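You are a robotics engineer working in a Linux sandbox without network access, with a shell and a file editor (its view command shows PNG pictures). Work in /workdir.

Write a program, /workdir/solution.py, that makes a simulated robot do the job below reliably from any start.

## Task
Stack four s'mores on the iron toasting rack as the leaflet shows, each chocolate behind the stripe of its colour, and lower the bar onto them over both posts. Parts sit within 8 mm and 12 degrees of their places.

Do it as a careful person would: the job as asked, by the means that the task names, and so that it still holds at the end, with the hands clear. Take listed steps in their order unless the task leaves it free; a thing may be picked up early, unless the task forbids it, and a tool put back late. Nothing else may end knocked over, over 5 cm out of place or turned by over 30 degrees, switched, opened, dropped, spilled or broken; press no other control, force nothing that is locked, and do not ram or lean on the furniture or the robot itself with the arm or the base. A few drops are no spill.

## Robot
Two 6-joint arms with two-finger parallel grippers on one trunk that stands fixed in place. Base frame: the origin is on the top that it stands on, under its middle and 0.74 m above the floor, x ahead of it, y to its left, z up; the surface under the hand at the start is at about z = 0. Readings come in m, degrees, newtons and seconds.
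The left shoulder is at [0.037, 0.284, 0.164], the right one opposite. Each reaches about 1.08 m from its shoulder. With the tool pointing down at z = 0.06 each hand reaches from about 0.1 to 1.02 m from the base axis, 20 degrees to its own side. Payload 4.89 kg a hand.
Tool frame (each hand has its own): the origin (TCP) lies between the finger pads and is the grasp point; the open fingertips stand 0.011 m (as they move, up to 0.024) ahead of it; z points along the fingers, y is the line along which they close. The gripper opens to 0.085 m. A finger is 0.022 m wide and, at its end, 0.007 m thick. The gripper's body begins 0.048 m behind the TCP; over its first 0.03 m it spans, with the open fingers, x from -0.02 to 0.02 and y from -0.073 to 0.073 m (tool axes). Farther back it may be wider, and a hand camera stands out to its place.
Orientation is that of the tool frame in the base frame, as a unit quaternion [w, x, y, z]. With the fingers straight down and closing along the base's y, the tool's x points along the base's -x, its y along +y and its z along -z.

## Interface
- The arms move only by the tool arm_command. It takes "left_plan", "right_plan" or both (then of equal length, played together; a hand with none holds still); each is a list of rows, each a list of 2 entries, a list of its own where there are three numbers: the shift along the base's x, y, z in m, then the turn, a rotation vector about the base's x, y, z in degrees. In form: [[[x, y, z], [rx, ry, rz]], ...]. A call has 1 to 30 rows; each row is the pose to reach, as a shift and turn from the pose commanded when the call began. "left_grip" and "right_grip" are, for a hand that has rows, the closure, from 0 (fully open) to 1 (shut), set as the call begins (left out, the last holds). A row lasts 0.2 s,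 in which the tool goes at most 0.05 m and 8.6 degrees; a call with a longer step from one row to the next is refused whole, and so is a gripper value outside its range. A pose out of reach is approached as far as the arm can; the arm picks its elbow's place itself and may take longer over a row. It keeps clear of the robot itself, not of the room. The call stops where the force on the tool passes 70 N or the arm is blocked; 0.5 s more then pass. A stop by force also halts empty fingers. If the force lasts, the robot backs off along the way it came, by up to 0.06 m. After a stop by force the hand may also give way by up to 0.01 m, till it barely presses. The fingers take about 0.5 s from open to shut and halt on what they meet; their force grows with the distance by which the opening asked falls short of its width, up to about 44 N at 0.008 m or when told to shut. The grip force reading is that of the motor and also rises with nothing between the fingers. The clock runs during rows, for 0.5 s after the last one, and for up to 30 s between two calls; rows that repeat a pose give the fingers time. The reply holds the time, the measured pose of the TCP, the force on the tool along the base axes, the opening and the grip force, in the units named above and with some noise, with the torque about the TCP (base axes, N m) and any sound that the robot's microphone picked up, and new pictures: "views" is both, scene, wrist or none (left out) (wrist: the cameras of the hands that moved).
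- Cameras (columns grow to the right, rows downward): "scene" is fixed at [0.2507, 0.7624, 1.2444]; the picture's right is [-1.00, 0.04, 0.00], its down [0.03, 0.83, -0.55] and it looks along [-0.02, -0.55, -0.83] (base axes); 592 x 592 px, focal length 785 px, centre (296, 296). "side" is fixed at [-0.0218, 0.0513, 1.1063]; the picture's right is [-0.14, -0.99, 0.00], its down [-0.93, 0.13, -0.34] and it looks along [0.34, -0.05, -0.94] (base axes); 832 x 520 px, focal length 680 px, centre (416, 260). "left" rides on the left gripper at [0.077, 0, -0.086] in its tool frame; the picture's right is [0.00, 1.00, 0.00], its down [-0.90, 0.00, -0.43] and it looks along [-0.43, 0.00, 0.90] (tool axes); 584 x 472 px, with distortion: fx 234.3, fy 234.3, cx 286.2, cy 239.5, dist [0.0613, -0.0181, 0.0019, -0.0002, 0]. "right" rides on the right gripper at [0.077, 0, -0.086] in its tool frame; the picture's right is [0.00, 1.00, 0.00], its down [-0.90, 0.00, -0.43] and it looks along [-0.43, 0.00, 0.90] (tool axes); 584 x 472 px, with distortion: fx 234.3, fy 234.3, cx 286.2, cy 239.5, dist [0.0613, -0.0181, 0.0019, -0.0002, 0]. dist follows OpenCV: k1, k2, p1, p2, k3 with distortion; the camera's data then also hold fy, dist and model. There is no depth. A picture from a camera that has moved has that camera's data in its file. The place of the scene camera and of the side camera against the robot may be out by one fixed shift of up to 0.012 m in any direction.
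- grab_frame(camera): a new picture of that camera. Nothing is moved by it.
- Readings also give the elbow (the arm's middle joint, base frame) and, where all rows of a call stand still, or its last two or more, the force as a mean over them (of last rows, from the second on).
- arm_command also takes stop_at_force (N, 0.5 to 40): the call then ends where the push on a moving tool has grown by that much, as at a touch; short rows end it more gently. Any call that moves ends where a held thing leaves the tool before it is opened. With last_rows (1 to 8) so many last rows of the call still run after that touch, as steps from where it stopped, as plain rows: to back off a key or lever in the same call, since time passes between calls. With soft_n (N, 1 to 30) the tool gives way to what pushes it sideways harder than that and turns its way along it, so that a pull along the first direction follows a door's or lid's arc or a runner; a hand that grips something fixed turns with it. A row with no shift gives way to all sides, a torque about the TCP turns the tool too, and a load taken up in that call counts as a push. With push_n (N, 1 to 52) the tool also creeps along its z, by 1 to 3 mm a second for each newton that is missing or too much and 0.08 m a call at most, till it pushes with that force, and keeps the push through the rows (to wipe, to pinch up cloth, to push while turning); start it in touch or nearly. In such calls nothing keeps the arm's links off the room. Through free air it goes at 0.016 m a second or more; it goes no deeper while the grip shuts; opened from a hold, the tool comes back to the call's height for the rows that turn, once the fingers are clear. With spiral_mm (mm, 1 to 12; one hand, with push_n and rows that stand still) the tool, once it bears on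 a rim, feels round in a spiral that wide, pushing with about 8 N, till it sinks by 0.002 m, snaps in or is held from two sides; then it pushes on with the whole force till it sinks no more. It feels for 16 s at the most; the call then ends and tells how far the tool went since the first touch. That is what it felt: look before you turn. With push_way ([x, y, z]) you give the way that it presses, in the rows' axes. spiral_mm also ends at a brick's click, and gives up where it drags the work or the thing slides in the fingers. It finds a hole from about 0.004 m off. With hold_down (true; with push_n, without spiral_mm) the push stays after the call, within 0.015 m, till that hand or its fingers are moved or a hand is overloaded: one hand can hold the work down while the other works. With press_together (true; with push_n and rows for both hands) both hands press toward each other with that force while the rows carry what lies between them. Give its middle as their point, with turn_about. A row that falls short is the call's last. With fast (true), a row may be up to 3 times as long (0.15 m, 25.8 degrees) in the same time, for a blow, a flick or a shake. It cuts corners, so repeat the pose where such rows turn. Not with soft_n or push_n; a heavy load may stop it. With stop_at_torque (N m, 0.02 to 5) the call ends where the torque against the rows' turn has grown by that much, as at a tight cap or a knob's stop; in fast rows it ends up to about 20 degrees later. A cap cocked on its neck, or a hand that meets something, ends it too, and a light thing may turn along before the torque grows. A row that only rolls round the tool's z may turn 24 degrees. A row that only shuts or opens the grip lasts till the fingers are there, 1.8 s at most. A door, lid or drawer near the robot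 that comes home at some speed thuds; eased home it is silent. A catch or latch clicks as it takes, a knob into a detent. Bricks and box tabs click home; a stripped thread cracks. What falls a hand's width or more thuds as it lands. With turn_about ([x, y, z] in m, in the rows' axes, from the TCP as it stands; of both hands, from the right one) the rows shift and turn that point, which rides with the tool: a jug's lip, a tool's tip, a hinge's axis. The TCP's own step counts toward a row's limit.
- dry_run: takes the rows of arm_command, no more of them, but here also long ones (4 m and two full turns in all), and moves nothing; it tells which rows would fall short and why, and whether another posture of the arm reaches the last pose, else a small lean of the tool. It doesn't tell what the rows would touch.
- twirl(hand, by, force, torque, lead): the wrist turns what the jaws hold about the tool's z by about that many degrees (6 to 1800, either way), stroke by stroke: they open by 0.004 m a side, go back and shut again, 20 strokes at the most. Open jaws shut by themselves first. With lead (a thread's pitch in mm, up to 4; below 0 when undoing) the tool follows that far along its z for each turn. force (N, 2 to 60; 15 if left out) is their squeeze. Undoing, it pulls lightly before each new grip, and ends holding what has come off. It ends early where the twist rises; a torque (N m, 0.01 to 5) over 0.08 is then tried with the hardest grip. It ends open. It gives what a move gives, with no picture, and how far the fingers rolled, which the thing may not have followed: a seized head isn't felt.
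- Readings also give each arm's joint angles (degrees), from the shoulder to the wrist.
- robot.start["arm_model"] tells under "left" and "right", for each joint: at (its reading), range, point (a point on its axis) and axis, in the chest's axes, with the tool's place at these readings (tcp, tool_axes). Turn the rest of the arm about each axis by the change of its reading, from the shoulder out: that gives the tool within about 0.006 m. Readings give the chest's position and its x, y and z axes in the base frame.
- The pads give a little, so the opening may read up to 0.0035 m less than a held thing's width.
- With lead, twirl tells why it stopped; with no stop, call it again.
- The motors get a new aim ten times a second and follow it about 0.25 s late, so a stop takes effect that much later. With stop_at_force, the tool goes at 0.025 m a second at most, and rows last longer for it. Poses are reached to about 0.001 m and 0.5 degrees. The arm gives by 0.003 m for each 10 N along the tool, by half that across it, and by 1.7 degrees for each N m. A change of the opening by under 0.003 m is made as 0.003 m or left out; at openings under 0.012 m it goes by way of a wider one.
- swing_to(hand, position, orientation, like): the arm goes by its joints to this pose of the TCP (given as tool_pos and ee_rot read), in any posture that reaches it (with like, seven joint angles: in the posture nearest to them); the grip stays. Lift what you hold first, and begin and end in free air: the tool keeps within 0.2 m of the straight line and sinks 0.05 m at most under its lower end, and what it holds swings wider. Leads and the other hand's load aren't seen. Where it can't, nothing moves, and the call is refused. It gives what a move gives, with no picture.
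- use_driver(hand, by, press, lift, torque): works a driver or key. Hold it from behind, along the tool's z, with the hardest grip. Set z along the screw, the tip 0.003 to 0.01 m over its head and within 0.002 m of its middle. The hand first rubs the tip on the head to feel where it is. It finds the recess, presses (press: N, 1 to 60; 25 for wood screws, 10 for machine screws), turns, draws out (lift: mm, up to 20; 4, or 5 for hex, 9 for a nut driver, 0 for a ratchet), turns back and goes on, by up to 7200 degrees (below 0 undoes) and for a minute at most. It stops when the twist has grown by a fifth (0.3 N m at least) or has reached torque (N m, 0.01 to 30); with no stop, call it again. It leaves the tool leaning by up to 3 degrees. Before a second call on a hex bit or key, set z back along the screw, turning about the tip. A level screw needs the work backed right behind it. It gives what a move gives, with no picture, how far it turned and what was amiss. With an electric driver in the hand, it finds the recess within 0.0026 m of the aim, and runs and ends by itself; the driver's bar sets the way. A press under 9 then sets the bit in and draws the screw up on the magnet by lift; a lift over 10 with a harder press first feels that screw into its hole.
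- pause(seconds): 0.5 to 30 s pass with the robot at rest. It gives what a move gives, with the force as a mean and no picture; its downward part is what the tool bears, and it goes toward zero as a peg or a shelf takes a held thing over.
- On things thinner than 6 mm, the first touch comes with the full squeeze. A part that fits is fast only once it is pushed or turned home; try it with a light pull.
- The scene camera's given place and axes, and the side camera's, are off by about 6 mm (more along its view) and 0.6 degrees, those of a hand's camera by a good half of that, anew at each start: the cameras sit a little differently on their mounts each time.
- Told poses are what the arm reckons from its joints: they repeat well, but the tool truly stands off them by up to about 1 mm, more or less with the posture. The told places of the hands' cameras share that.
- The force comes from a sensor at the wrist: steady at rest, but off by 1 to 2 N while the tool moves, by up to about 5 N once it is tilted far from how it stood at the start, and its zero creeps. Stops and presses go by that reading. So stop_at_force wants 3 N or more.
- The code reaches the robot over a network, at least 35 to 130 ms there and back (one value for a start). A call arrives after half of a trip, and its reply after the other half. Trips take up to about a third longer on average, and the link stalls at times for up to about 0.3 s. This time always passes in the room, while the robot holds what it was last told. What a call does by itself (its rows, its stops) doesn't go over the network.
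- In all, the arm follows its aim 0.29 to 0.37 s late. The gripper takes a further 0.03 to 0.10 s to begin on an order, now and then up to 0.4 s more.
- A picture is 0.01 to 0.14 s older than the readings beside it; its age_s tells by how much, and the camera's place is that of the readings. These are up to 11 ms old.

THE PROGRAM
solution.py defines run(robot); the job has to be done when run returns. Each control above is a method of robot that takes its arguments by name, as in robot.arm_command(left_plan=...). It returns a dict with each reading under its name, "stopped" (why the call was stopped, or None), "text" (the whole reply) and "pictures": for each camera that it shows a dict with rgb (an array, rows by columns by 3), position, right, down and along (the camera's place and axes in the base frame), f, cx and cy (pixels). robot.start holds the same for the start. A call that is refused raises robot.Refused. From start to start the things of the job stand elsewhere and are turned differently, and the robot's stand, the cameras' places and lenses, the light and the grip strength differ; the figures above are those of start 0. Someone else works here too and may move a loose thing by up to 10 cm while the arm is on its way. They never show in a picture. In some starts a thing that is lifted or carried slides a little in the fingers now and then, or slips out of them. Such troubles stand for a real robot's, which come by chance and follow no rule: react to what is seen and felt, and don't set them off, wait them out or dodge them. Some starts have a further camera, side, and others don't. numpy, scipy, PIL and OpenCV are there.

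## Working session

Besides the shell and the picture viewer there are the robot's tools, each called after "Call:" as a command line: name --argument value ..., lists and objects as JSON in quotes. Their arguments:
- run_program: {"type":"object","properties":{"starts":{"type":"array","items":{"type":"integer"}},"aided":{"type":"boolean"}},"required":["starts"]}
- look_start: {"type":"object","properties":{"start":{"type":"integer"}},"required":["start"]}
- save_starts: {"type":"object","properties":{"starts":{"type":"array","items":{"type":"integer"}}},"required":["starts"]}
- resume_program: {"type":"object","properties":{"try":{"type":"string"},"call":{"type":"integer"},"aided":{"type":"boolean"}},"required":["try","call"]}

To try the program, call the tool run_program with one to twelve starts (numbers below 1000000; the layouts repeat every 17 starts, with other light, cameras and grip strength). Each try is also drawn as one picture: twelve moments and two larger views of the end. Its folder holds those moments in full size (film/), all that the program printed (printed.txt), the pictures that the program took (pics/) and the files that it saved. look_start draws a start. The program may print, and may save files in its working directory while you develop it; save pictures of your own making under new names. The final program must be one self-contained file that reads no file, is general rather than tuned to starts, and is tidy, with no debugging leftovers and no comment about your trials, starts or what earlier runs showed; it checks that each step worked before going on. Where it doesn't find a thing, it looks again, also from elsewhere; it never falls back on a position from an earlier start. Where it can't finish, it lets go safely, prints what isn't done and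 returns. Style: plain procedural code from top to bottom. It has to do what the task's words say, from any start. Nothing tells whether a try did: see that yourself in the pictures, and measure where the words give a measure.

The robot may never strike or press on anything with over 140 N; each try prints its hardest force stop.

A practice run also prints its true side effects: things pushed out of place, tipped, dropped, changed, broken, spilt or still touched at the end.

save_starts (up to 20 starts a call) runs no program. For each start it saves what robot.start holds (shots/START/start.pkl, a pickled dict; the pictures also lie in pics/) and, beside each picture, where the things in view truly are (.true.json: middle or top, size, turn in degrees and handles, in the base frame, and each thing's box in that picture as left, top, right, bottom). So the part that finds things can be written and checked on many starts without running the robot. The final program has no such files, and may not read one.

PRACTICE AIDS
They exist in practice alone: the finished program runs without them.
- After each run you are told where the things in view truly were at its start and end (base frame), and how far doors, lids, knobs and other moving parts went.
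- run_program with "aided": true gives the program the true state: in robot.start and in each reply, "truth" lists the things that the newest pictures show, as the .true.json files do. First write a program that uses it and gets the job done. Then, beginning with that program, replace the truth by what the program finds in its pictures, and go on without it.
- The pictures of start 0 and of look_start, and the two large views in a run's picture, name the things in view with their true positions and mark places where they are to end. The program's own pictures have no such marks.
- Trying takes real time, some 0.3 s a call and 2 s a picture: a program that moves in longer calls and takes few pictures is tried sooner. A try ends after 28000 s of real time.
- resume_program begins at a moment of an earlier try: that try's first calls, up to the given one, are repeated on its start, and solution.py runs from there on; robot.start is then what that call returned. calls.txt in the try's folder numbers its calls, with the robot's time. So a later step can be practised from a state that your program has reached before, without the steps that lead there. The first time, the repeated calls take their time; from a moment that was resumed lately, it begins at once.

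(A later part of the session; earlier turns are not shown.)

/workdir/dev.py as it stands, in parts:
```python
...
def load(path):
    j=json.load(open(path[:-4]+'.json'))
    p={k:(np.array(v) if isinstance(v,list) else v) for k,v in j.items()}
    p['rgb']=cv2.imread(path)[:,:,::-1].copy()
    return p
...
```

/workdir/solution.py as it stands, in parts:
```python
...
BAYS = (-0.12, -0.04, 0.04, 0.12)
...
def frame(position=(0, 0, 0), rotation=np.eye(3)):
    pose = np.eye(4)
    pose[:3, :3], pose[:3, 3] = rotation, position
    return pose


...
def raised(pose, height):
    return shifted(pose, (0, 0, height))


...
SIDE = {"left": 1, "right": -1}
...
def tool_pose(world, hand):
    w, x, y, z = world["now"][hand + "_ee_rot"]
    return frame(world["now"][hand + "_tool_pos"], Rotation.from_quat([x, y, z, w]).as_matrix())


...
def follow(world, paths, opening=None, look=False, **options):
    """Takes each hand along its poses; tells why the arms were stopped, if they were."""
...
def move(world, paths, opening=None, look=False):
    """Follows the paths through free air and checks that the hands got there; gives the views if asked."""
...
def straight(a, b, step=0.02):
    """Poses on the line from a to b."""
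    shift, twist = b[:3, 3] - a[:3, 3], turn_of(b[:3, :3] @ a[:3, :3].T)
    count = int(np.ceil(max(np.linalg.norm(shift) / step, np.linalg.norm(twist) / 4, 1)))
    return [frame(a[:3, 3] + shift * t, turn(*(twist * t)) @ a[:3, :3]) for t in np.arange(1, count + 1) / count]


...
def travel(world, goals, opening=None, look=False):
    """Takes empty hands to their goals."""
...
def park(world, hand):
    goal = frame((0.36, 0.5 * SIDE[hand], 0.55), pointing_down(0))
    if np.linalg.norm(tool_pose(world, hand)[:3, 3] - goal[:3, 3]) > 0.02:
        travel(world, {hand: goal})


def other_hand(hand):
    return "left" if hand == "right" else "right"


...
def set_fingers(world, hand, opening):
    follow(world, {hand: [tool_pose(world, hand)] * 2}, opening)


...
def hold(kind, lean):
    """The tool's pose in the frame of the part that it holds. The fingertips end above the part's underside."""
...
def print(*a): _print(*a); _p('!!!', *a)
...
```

View /workdir/start0/pics/000_scene.png

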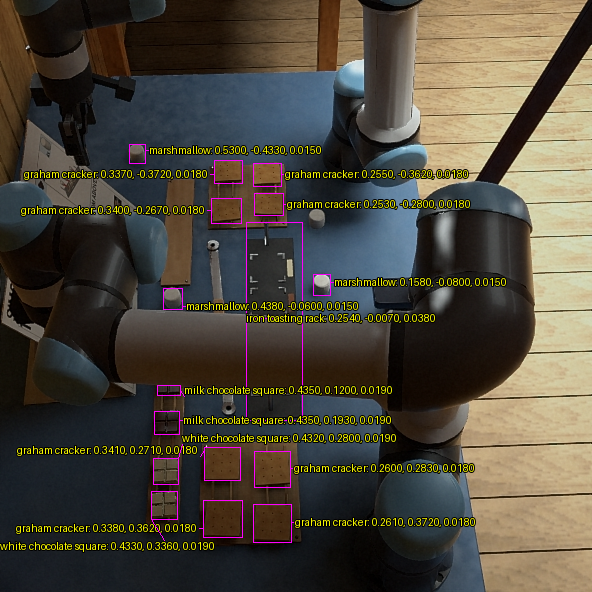

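```bash
cd /workdir && grep -n -B14 -A3 '!!!' runs/008_start41/log.txt | cut -c1-220 | head -120
```

```text
115-[ 388s t=271]   lowered: left -0.4 None off [-0.4  0.4 -0.4] F [-0.6, -0.3, -0.3]
116-[ 388s t=271]   see 31 [1.4 0.4 0. ] yaw 1.0 like 0.62  TRUTH-est [-2.2  1.8  0.4] yaw -1.2 tilt 0
117-[ 389s t=273]   fingers 0.0375 0.0399 7.3 F [-0.9, -0.7, 2.6]
118-[ 396s t=279]   in hand 32 [-0.8 -0.2  4.2] tilt 0.3 like 0.69 grip 6.6  TRUTH-est [-0.7 -2.5  4.7] yaw -1.7 tilt 5
119-[ 396s t=279]   rack [0.2 0.  0. ] -0.01 like 0.92
120-[ 400s t=282]   lowered: left 0.1 None off [-0.2 -0.7  0.1] F [-0.1, -0.3, -0.2]
121-[ 401s t=283]   fingers 0.052000000000000005 0.0525 0.0 F [-0.2, -0.2, 0.1]
122-[ 403s t=285]   see 33 [-0.7 -3.8  0. ] yaw -0.9 like 0.79  TRUTH-est [-0.5  0.1  0. ] yaw -1.5 tilt 0
123-[ 403s t=285] JOB right chocolate (436.3,192.6,18.5 yaw 90.6 tilt 0) -> bay 0 (123.6,-138.4,16.0 yaw 78.4 tilt 0) lean 0
124-[ 407s t=290]   see 34 [-0.4 -0.3  0. ] yaw 0.0 like 0.78  TRUTH-est [-0.9  0.7  0.5] yaw -0.7 tilt 0
125-[ 407s t=290]   see 34 [-0.3 -0.2  0. ] yaw -0.1 like 0.78  TRUTH-est [-0.8  0.7  0.5] yaw -0.4 tilt 0
126-[ 410s t=294]   lowered: left -0.1 None off [-0.   0.3 -0.1] F [-0.4, -0.3, -0.2]
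127-[ 410s t=294]   see 35 [0.3 0.5 0. ] yaw -1.0 like 0.69  TRUTH-est [-1.2  0.2  0.5] yaw 0.6 tilt 0
128-[ 411s t=295]   fingers 0.0375 0.0397 7.5 F [-0.4, -0.2, -0.1]
129:[ 416s t=299] !!! Starting over from a new survey: the arm was stopped: stopped in row 16 (right hand): the held thing left the tool; the commanded pose is now the measured one.
130-[ 416s t=299]   not holding 0.0 0.0372
131-[ 416s t=300]   fingers 0.052000000000000005 0.0525 0.1 F [-0.2, -0.2, -0.4]
132-[ 441s t=324] survey: rack (147.6,-20.8,0.0 yaw 78.4 tilt 0) bar (326.6,-22.7,0.0 yaw 104.7 tilt 0) leaflet (530.7,24.6,0.0 yaw 0.8 tilt 0) white [np.False_, np.True_, np.False_, np.True_] stacks [1, 1, 1, 2] 
--
157-[ 476s t=365]   see 48 [ 0.4 -0.7  0. ] yaw -0.3 like 0.83  TRUTH-est [-1.1  1.9  0.5] yaw 0.6 tilt 0
158-[ 478s t=369]   lowered: left -0.2 None off [-0.6  0.1 -0.2] F [-1.1, -0.2, -0.3]
159-[ 478s t=369]   see 49 [0.4 0.1 0. ] yaw -0.4 like 0.77  TRUTH-est [-1.5  1.8  0.5] yaw 1.0 tilt 0
160-[ 480s t=370]   fingers 0.0375 0.0397 6.9 F [-1.2, -0.1, 0.3]
161-[ 491s t=380]   in hand 50 [1.3 0.6 0.5] tilt 0.1 like 0.78 grip 7.9  TRUTH-est [0.4 1.1 0.8] yaw 0.8 tilt 0
162-[ 491s t=380]   rack [-0.1 -0.1  0. ] -0.13 like 0.84
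163-[ 494s t=383]   lowered: left -0.4 None off [ 0.3  0.4 -0.4] F [0.1, -0.4, -0.2]
164-[ 495s t=385]   fingers 0.052000000000000005 0.0525 0.0 F [0.0, -0.4, -0.2]
165-[ 497s t=386]   see 51 [1.7 1.1 0. ] yaw -0.6 like 0.66  TRUTH-est [-1.  1.  0.] yaw 0.4 tilt 0
166-[ 498s t=386] JOB right chocolate (262.8,58.7,3.5 yaw -0.7 tilt 0) -> bay 2 (155.6,18.4,16.0 yaw 168.4 tilt 0) lean 12
167-[ 505s t=398]   see 52 [0.9 0.1 0. ] yaw -0.5 like 0.79  TRUTH-est [-0.7  1.2  0.5] yaw 0.2 tilt 0
168-[ 506s t=398]   see 52 [0.8 0.1 0. ] yaw -0.3 like 0.79  TRUTH-est [-0.7  1.2  0.5] yaw 0.2 tilt 0
169-[ 509s t=402]   lowered: left -0.2 None off [-0.2 -0.1 -0.2] F [-0.8, -0.1, -0.2]
170-[ 509s t=402]   see 53 [ 5.1 -2.   0. ] yaw -0.5 like 0.09  TRUTH-est [ -1.8 -73.9   0.5] yaw 0.7 tilt 0
171:[ 509s t=402] !!! Starting over from a new survey: the chocolate is not where it was.
172-[ 534s t=426] survey: rack (147.7,-20.8,0.0 yaw 78.4 tilt 0) bar (326.7,-22.7,0.0 yaw 104.7 tilt 0) leaflet (530.4,24.7,0.0 yaw 0.8 tilt 0) white [np.False_, np.True_, np.False_, np.True_] stacks [2, 2, 1, 2] 
173-   cracker (337.6,-370.7,18.2 yaw 83.2 tilt 0) 111
174-   cracker (249.9,276.0,18.2 yaw -0.3 tilt 0) 85
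--
179-   marshmallow (421.4,-10.7,15.0 yaw -4.4 tilt 0) 92
180-   marshmallow (493.8,-311.8,16.0 yaw 12.3 tilt 84) 132
181-   chocolate (267.3,-17.7,3.5 yaw -0.8 tilt 0) 48
182-[ 540s t=436] JOB right chocolate (267.3,-17.7,3.5 yaw -0.8 tilt 0) -> bay 2 (155.8,18.4,16.0 yaw 168.4 tilt 0) lean 12
183-[ 543s t=439]   see 62 [0.8 0.1 0. ] yaw -0.2 like 0.81  TRUTH-est [-1.1  0.6  0.5] yaw -0.1 tilt 0
184-[ 543s t=439]   see 62 [0.5 0.  0. ] yaw -0.0 like 0.81  TRUTH-est [-1.1  0.6  0.5] yaw -0.1 tilt 0
185-[ 546s t=443]   lowered: left -0.2 None off [ 0.2  0.4 -0.2] F [-0.6, 0.1, -0.1]
186-[ 546s t=443]   see 63 [ 0.8 -0.1  0. ] yaw 0.2 like 0.68  TRUTH-est [-1.9  0.7  0.5] yaw -0.3 tilt 0
187-[ 547s t=444]   fingers 0.0375 0.0397 8.0 F [-0.6, 0.4, 0.4]
188-[ 557s t=454]   in hand 64 [0.1 0.6 4. ] tilt 0.2 like 0.72 grip 7.3  TRUTH-est [2.2 0.7 2.5] yaw -0.7 tilt 2
189-[ 557s t=454]   rack [-0.6  0.2  0. ] -0.08 like 0.84
190-[ 561s t=458]   lowered: left -0.6 None off [ 0.1  0.1 -0.6] F [0.5, -0.5, 0.0]
191-[ 562s t=459]   fingers 0.052000000000000005 0.0525 0.1 F [0.3, -0.7, 0.0]
192-[ 564s t=461]   see 65 [-2.3  1.3  0. ] yaw -0.6 like 0.45  TRUTH-est [ 5.  -0.8  0. ] yaw 0.3 tilt 0
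193:[ 564s t=461] !!! Starting over from a new survey: the chocolate is not where it was.
194-[ 723s t=530] survey: rack (147.6,-20.7,0.0 yaw 78.4 tilt 0) bar (326.6,-22.8,0.0 yaw 104.7 tilt 0) leaflet (530.2,25.5,0.0 yaw 0.8 tilt 0) white [np.False_, np.True_, np.False_, np.True_] stacks [2, 2, 0, 2] 
195-   cracker (337.6,-370.5,18.2 yaw 83.2 tilt 0) 111
196-   cracker (249.8,275.9,18.2 yaw -0.5 tilt 0) 85
197-   cracker (249.7,351.7,18.2 yaw 86.8 tilt 0) 57
198-   cracker (260.9,-373.7,18.2 yaw 2.3 tilt 0) 115
199-   marshmallow (440.1,-415.6,15.0 yaw -5.0 tilt 0) 144
200-   marshmallow (480.1,-19.3,15.0 yaw -4.6 tilt 0) 100
201-   marshmallow (421.3,-10.9,15.0 yaw -4.4 tilt 0) 92
202-   marshmallow (493.9,-311.7,16.0 yaw 13.6 tilt 84) 132
203-   chocolate (158.5,18.3,16.0 yaw 167.4 tilt 0) 48
204:[ 723s t=530] !!! Starting over from a new survey: no cracker can be brought to the rack.
205-[ 723s t=530] end
```

```bash
cd /workdir && for s in 37 43 44 47 48; do echo == $s; grep -A9 'JOB.*marsh' runs/008_start$s/log.txt | grep -E 'JOB|fingers 0.027|in hand|!!!|not holding|lowered' | cut -c1-190; done | head -130
```

```text
== 37
[ 519s t=388] JOB left marshmallow (530.0,-298.1,15.0 yaw -2.9 tilt 0) -> bay 0 (288.7,101.3,34.5 yaw -90.0 tilt 0) lean 0
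[ 527s t=399]   lowered: left 0.2 None off [-0.1 -0.4  0.2] F [-0.5, 0.2, 1.0]
[ 528s t=400]   fingers 0.027 0.0271 0.1 F [-0.3, 0.1, 0.9]
[ 528s t=400]   not holding 0.1 0.0271
[ 528s t=400] !!! Starting over from a new survey: the fingers missed the marshmallow.
[ 528s t=400]   not holding 0.1 0.0271
[ 584s t=439] JOB left marshmallow (430.6,24.8,15.0 yaw 1.5 tilt 0) -> bay 1 (288.6,21.2,34.5 yaw -90.0 tilt 0) lean 0
[ 591s t=463]   lowered: left 0.6 None off [-0.2 -0.2  0.6] F [-0.2, 0.5, 1.1]
[ 593s t=464]   fingers 0.027 0.0288 0.0 F [-0.2, 0.9, 0.9]
[ 593s t=464]   not holding 0.0 0.0288
[ 593s t=464] !!! Starting over from a new survey: the fingers missed the marshmallow.
[ 593s t=464]   not holding 0.0 0.0288
[ 623s t=498] JOB left marshmallow (430.4,25.0,15.0 yaw 4.3 tilt 0) -> bay 1 (288.7,21.3,34.5 yaw -90.0 tilt 0) lean 0
[ 628s t=504] !!! Starting over from a new survey: the marshmallow is not where it was.
== 43
[ 489s t=348] JOB left marshmallow (424.7,199.0,15.0 yaw -7.0 tilt 0) -> bay 2 (258.0,164.8,34.5 yaw 94.2 tilt 0) lean 0
[ 499s t=362]   lowered: left 0.4 None off [0.1 0.1 0.4] F [0.1, 0.3, 0.1]
[ 500s t=363]   fingers 0.027 0.0285 2.6 F [-0.1, 0.3, 0.7]
[ 507s t=369]   in hand 48 [-1.   0.5  0.7] tilt 0.3 like 0.85 grip 2.6  TRUTH-est [ 0.7 -0.4  0.7] yaw 22.0 tilt 0
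[ 511s t=373]   lowered: left 0.0 None off [0.7 0.1 0. ] F [0.0, -0.1, 0.5]
[ 522s t=376] JOB left marshmallow (140.4,-143.1,15.0 yaw 5.2 tilt 0) -> bay 3 (263.8,85.0,34.5 yaw -85.8 tilt 0) lean 0
[ 529s t=390]   lowered: left -0.1 None off [ 0.5 -0.4 -0.1] F [0.1, 0.3, 0.1]
[ 531s t=391]   fingers 0.027 0.0281 2.7 F [0.3, 0.4, 0.8]
[ 537s t=397]   in hand 52 [-0.5 -0.5  1. ] tilt 0.2 like 0.80 grip 2.1  TRUTH-est [ -4.1  79.4 -38.5] yaw 21.5 tilt 0
[ 541s t=401]   lowered: left -0.2 None off [ 0.3 -0.  -0.2] F [-0.1, 0.2, 0.6]
[ 558s t=410] JOB left marshmallow (554.8,-164.0,15.0 yaw 5.1 tilt 0) -> bay 1 (252.2,244.6,34.5 yaw 94.2 tilt 0) lean 12
[ 568s t=427]   lowered: left 0.3 None off [-0.1  0.7  0.3] F [0.0, 0.4, 0.5]
[ 570s t=429]   fingers 0.027 0.0277 0.1 F [-0.3, 0.3, 0.3]
[ 570s t=429]   not holding 0.1 0.0277
[ 570s t=429] !!! Starting over from a new survey: the fingers missed the marshmallow.
[ 570s t=429]   not holding 0.1 0.0277
[ 599s t=463] JOB left marshmallow (554.7,-161.0,15.0 yaw 3.1 tilt 0) -> bay 1 (252.5,244.6,34.5 yaw 94.1 tilt 0) lean 12
[ 608s t=474]   lowered: left 0.7 None off [-0.4  0.4  0.7] F [-0.2, 0.4, 0.6]
[ 610s t=476]   fingers 0.027 0.0277 0.9 F [-0.3, 0.2, 0.7]
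[ 618s t=483]   not holding 0.4 0.0277
[ 618s t=483] !!! Starting over from a new survey: the marshmallow has slipped out of the fingers.
[ 618s t=483]   not holding 0.4 0.0277
[ 764s t=579] JOB left marshmallow (352.2,-255.6,15.0 yaw -2.1 tilt 0) -> bay 1 (252.4,244.7,34.5 yaw 94.2 tilt 0) lean 12
[ 775s t=592]   lowered: left -0.5 None off [-0.1 -0.1 -0.5] F [0.0, -0.2, 0.4]
[ 776s t=593]   fingers 0.027 0.0281 2.5 F [-0.2, -0.2, 0.7]
[ 786s t=601]   in hand 89 [-3.   0.6  3.2] tilt 0.2 like 0.87 grip 2.6  TRUTH-est [ 0.5 -2.1  2.2] yaw 14.8 tilt 0
[ 789s t=603]   lowered: left 26.7 stopped in row 6 (left hand): the force on the tool changed by as much as was asked; the commanded pose now lies on the row's line, as far along as the too
[ 789s t=603] !!! Starting over from a new survey: the marshmallow met something above its place.
[ 933s t=712] JOB left marshmallow (351.9,-255.5,15.0 yaw 0.2 tilt 0) -> bay 1 (252.5,244.5,34.5 yaw 94.2 tilt 0) lean 12
[ 943s t=726]   lowered: left 0.5 None off [-0.4  0.2  0.5] F [-0.4, 0.3, 0.0]
[ 944s t=727]   fingers 0.027 0.0277 1.9 F [-0.4, 0.1, 0.8]
[ 953s t=734]   in hand 112 [-2.8  1.   2.9] tilt 0.1 like 0.82 grip 2.6  TRUTH-est [ 1.3 -1.6  1.9] yaw 10.0 tilt 0
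[ 956s t=736]   lowered: left 26.6 stopped in row 5 (left hand): the force on the tool changed by as much as was asked; the commanded pose now lies on the row's line, as far along as the too
[ 956s t=736] !!! Starting over from a new survey: the marshmallow met something above its place.
== 44
[ 639s t=414] JOB left marshmallow (518.0,-160.2,15.0 yaw 2.0 tilt 0) -> bay 0 (231.5,164.2,34.5 yaw -89.9 tilt 0) lean 0
[ 648s t=426]   lowered: left -0.6 None off [-0.3  0.2 -0.6] F [-0.3, 0.0, -0.1]
[ 649s t=427]   fingers 0.027 0.0285 2.8 F [-0.4, -0.3, 0.7]
[ 657s t=433]   in hand 60 [-0.2  0.9  2.2] tilt 0.3 like 0.71 grip 2.7  TRUTH-est [ 161.8 -112.1  -57.6] yaw -14.4 tilt 0
[ 661s t=437]   lowered: left -0.2 None off [-0.1 -0.3 -0.2] F [0.1, -0.8, -0.6]
[ 667s t=440] JOB left marshmallow (394.5,52.6,15.0 yaw -1.2 tilt 0) -> bay 1 (231.6,84.2,34.5 yaw -59.9 tilt 0) lean 0
[ 675s t=451]   lowered: left 0.1 None off [-0.3 -0.1  0.1] F [0.5, -0.2, 0.2]
[ 677s t=452]   fingers 0.027 0.0281 2.3 F [0.5, 0.0, 0.4]
[ 683s t=457]   in hand 64 [-0.7 -0.3  2.8] tilt 0.3 like 0.74 grip 2.4  TRUTH-est [0.1 0.3 3. ] yaw -12.2 tilt 0
[ 687s t=460]   lowered: left -0.3 None off [-0.3  0.1 -0.3] F [0.9, -0.2, 0.5]
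[ 692s t=464] JOB left marshmallow (363.5,-290.7,23.0 yaw -2.3 tilt 0) -> bay 2 (231.7,4.2,34.5 yaw -59.9 tilt 0) lean 0
[ 699s t=473]   lowered: left -0.4 None off [-0.1  0.4 -0.4] F [0.9, -0.2, -0.8]
[ 701s t=475]   fingers 0.027 0.0277 0.1 F [1.2, -0.5, -0.9]
[ 701s t=475]   not holding 0.1 0.0277
[ 701s t=475] !!! Starting over from a new survey: the fingers missed the marshmallow.
[ 701s t=475]   not holding 0.1 0.0277
[ 843s t=577] JOB left marshmallow (363.8,-288.2,23.0 yaw -1.2 tilt 0) -> bay 2 (231.7,4.3,34.5 yaw 60.1 tilt 0) lean 0
[ 856s t=593]   lowered: left -1.1 None off [-0.2  0.1 -1.1] F [0.8, -0.7, -0.5]
[ 858s t=595]   fingers 0.027 0.0277 0.8 F [0.7, -0.4, -1.2]
[ 858s t=595]   not holding 0.8 0.0277
[ 858s t=595] !!! Starting over from a new survey: the fingers missed the marshmallow.
[ 858s t=595]   not holding 0.8 0.0277
[ 987s t=696] JOB left marshmallow (363.8,-285.8,23.0 yaw -1.1 tilt 0) -> bay 2 (231.7,4.2,34.5 yaw -59.9 tilt 0) lean 0
[ 999s t=712]   lowered: left -0.3 None off [-0.1  0.2 -0.3] F [-0.9, -0.5, -1.1]
[1000s t=713]   fingers 0.027 0.027 0.8 F [-1.1, -0.3, -0.9]
[1000s t=713]   not holding 0.8 0.027
[1000s t=713] !!! Starting over from a new survey: the fingers missed the marshmallow.
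[1000s t=713]   not holding 0.8 0.027
[1129s t=813] JOB left marshmallow (363.5,-283.4,23.0 yaw 1.0 tilt 0) -> bay 2 (231.7,4.3,34.5 yaw -59.9 tilt 0) lean 0
[1140s t=829]   lowered: left 0.6 None off [0.2 0.5 0.6] F [0.1, -0.9, -0.2]
[1142s t=830]   fingers 0.027 0.027 0.4 F [-0.2, -0.7, 0.1]
[1142s t=830]   not holding 0.4 0.027
[1142s t=830] !!! Starting over from a new survey: the fingers missed the marshmallow.
== 47
[ 463s t=322] JOB left marshmallow (428.9,21.8,15.0 yaw 2.6 tilt 0) -> bay 0 (177.6,104.0,34.5 yaw -78.1 tilt 0) lean 0
[ 469s t=333]   lowered: left 0.2 None off [ 0.1 -0.3  0.2] F [0.5, 0.3, 0.8]
[ 471s t=334]   fingers 0.027 0.0276 0.2 F [0.8, 0.8, 0.5]
[ 471s t=334]   not holding 0.2 0.0276
[ 471s t=334] !!! Starting over from a new survey: the fingers missed the marshmallow.
[ 471s t=334]   not holding 0.2 0.0276
[ 501s t=367] JOB left marshmallow (428.6,20.8,15.0 yaw 2.8 tilt 0) -> bay 0 (177.4,104.1,34.5 yaw -78.1 tilt 0) lean 0
[ 508s t=377]   lowered: left -0.6 None off [-0.   0.3 -0.6] F [0.4, 0.5, 0.7]
[ 510s t=378]   fingers 0.027 0.026 1.8 F [0.7, 0.2, 1.0]
[ 516s t=384]   in hand 58 [-1.2  0.5  2.8] tilt 0.2 like 0.64 grip 1.8  TRUTH-est [ 0.  -1.4  2.8] yaw 17.2 tilt 0
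[ 520s t=387]   lowered: left -0.1 None off [ 0.4 -0.5 -0.1] F [-0.2, 0.4, 1.0]
[ 525s t=390] JOB left marshmallow (406.7,-34.9,15.0 yaw 2.8 tilt 0) -> bay 1 (193.9,25.8,34.5 yaw -78.1 tilt 0) lean 0
[ 532s t=400]   lowered: left -0.3 None off [-0.2 -0.2 -0.3] F [0.2, 0.1, 1.1]
[ 534s t=402]   fingers 0.027 0.0281 2.8 F [-0.2, 0.3, 1.3]
[ 540s t=407]   in hand 62 [-0.1  0.   0.5] tilt 0.3 like 0.74 grip 2.4  TRUTH-est [ 1.  -1.4  1. ] yaw 7.1 tilt 0
[ 544s t=411]   lowered: left 0.2 None off [ 0.2 -0.6  0.2] F [0.0, 1.0, 0.6]
[ 549s t=414] JOB left marshmallow (524.7,-323.0,15.0 yaw 1.1 tilt 0) -> bay 3 (226.8,-130.7,34.5 yaw -78.1 tilt 0) lean 0
[ 557s t=424]   lowered: left -0.1 None off [ 0.2 -0.1 -0.1] F [-0.2, 0.3, 1.1]
[ 558s t=425]   fingers 0.027 0.0281 2.4 F [0.2, 0.7, 0.9]
[ 565s t=431]   in hand 66 [-0.5 -0.3  0.2] tilt 0.1 like 0.81 grip 2.3  TRUTH-est [ 0.8 -1.   0.8] yaw 28.4 tilt 0
[ 569s t=434]   lowered: left 0.3 None off [ 0.1 -0.4  0.3] F [-0.1, 0.7, 0.5]
[ 574s t=438] JOB left marshmallow (450.3,-64.3,15.8 yaw 93.4 tilt 88) -> bay 2 (210.3,-52.4,34.5 yaw -78.1 tilt 0) lean 40
[ 584s t=452]   lowered: left 0.3 None off [0.3 0.4 0.3] F [-0.8, 3.7, 2.8]
[ 586s t=454]   fingers 0.027 0.0276 2.5 F [-0.8, 4.1, 2.5]
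[ 598s t=463]   in hand 70 [-1.3  0.   1.5] tilt 0.1 like 0.83 grip 2.5  TRUTH-est [ 17.2 -77.4 -38.5] yaw 29.1 tilt 0
[ 602s t=467]   lowered: left 0.6 None off [0.4 0.5 0.6] F [-0.6, 1.8, 2.5]
[ 608s t=470] JOB left marshmallow (210.1,-46.7,34.5 yaw -78.1 tilt 0) -> bay 2 (210.3,-52.4,34.5 yaw -78.1 tilt 0) lean 0
[ 615s t=478]   lowered: left -0.2 None off [ 0.5 -0.1 -0.2] F [-0.2, 1.4, 0.9]
[ 617s t=480]   fingers 0.027 0.0281 0.9 F [-0.2, 1.4, 1.2]
[ 620s t=482]   in hand 74 [-0.6  0.3  0.1] tilt 0.1 like 0.85 grip 1.3  TRUTH-est [-15.3  76.8 -39.3] yaw 8.1 tilt 0
[ 624s t=486]   lowered: left -0.1 None off [ 0.4 -0.7 -0.1] F [-0.3, 1.0, 0.6]
== 48
[ 427s t=313] JOB left marshmallow (430.2,-128.5,23.0 yaw -2.0 tilt 0) -> bay 1 (187.1,108.4,34.5 yaw -64.6 tilt 0) lean 0
[ 433s t=323]   lowered: left 0.4 None off [0.2 0.3 0.4] F [0.3, 0.1, 1.0]
[ 435s t=325]   fingers 0.027 0.028 2.5 F [0.5, 0.2, 2.4]
[ 440s t=330]   in hand 48 [ 0.6 -0.7  0.2] tilt 0.6 like 0.84 grip 2.3  TRUTH-est [ 1.1 -0.1 -0.3] yaw 34.6 tilt 0
[ 444s t=334]   lowered: left 0.1 None off [0.4 0.3 0.1] F [0.8, 0.6, 0.4]
[ 449s t=337] JOB left marshmallow (504.8,-203.9,15.0 yaw 0.0 tilt 0) -> bay 2 (221.4,36.1,34.5 yaw -64.6 tilt 0) lean 0
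[ 456s t=347]   lowered: left -0.3 None off [-0.3 -0.6 -0.3] F [0.2, 0.1, 0.0]
[ 457s t=348]   fingers 0.027 0.028 3.2 F [0.1, -0.1, 0.9]
[ 463s t=354]   in hand 52 [0.4 0.5 0.2] tilt 0.5 like 0.83 grip 2.1  TRUTH-est [-0.3 -0.1  0.6] yaw 14.3 tilt 0
[ 467s t=358]   lowered: left 0.5 None off [0.2 0.  0.5] F [1.0, -0.5, 0.8]
[ 472s t=361] JOB left marshmallow (440.6,99.0,15.0 yaw 4.5 tilt 0) -> bay 3 (255.7,-36.1,34.5 yaw -64.6 tilt 0) lean 0
[ 479s t=370]   lowered: left -0.3 None off [-0.3  0.2 -0.3] F [0.6, -0.5, 1.3]
[ 480s t=372]   fingers 0.027 0.028 2.2 F [1.0, -0.4, 1.8]
```

```bash
cd /workdir && mkdir -p exp && cat > exp/puff.py <<'EOF'

PLANS = [(0.028,), (0.029,), (0.034, 0.031, 0.028), (0.035, 0.032, 0.029), (0.030,), (0.033, 0.030, 0.027)]
def run(robot):
    world = {"robot": robot, "now": dict(robot.start), "mounts": {}, "refused": [], "hand": "left", "held": None,
             "rack": None, "bar": None, "leaflet": None, "loose": [], "stacks": [[] for _ in BAYS]}
    import os
    print(os.getcwd())
    rng = np.random.default_rng(int(robot.start["pictures"]["scene"]["rgb"].sum()))
    plan_ = PLANS[int(rng.integers(6))]
    print("PLAN", plan_)
    puffs = [t for t in robot.start["truth"] if "marsh" in t["name"] and t["tilt"] < 2 and 0.3 < t["centre"][0] < 0.5]
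    for hand in SIDE: park(world, hand)
    for t in puffs[:2]:
        c = np.array(t["centre"]); hand = "left" if c[1] > 0 else "right"
        park(world, other_hand(hand))
        out = []
        travel(world, {hand: raised(frame(c) @ hold("marshmallow", 0), 0.04)}, 0.044)
        for k in range(6):
            tool = frame(c + (0, (1.3e-3, -1.3e-3)[k % 2] * (k > 0), 0)) @ hold("marshmallow", 0)
            move(world, {hand: straight(tool_pose(world, hand), tool, 0.01)})
            s = ""
            for w in plan_:
                set_fingers(world, hand, w)
                s += f"{world['now'][hand + '_grip_width']*1e3:.1f}/{world['now'][hand + '_grasp_force']} "
            st = follow(world, {hand: straight(tool, raised(tool, 0.03), 0.015) + [raised(tool, 0.03)]}, look=k in (0, 5))
            s += f"up {world['now'][hand + '_grasp_force']} {st or ''}"
            if k in (0, 5):
                s += " z " + str([round(u["centre"][2], 3) for u in world["now"]["truth"] if "marsh" in u["name"] and np.hypot(*(np.array(u["centre"]) - c)[:2]) < 0.02])
            move(world, {hand: straight(tool_pose(world, hand), raised(tool, 0.0005), 0.008)})
            set_fingers(world, hand, 0.044)
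            c[:2] = tool[:2, 3]
            out.append(s)
        print(" | ".join(out))
        move(world, {hand: straight(tool, raised(tool, 0.06))})
EOF
cat src/0*.py src/[1-5]*.py exp/puff.py > solution.py && python3 -m py_compile solution.py && python3 - <<'EOF'
import pickle,glob
S=pickle.load(open(sorted(glob.glob('/workdir/shots/*/start.pkl'))[0],'rb'))
print(S.keys())
EOF
```

```text
dict_keys(['stopped', 'text', 't', 'left_tool_pos', 'left_ee_rot', 'left_force', 'left_wrist_torque', 'left_grip_width', 'left_grasp_force', 'left_joint angles', 'left_elbow', 'right_tool_pos', 'right_ee_rot', 'right_force', 'right_wrist_torque', 'right_grip_width', 'right_grasp_force', 'right_joint angles', 'right_elbow', 'chest position', 'chest axes', 'pictures', 'arm_model'])
```

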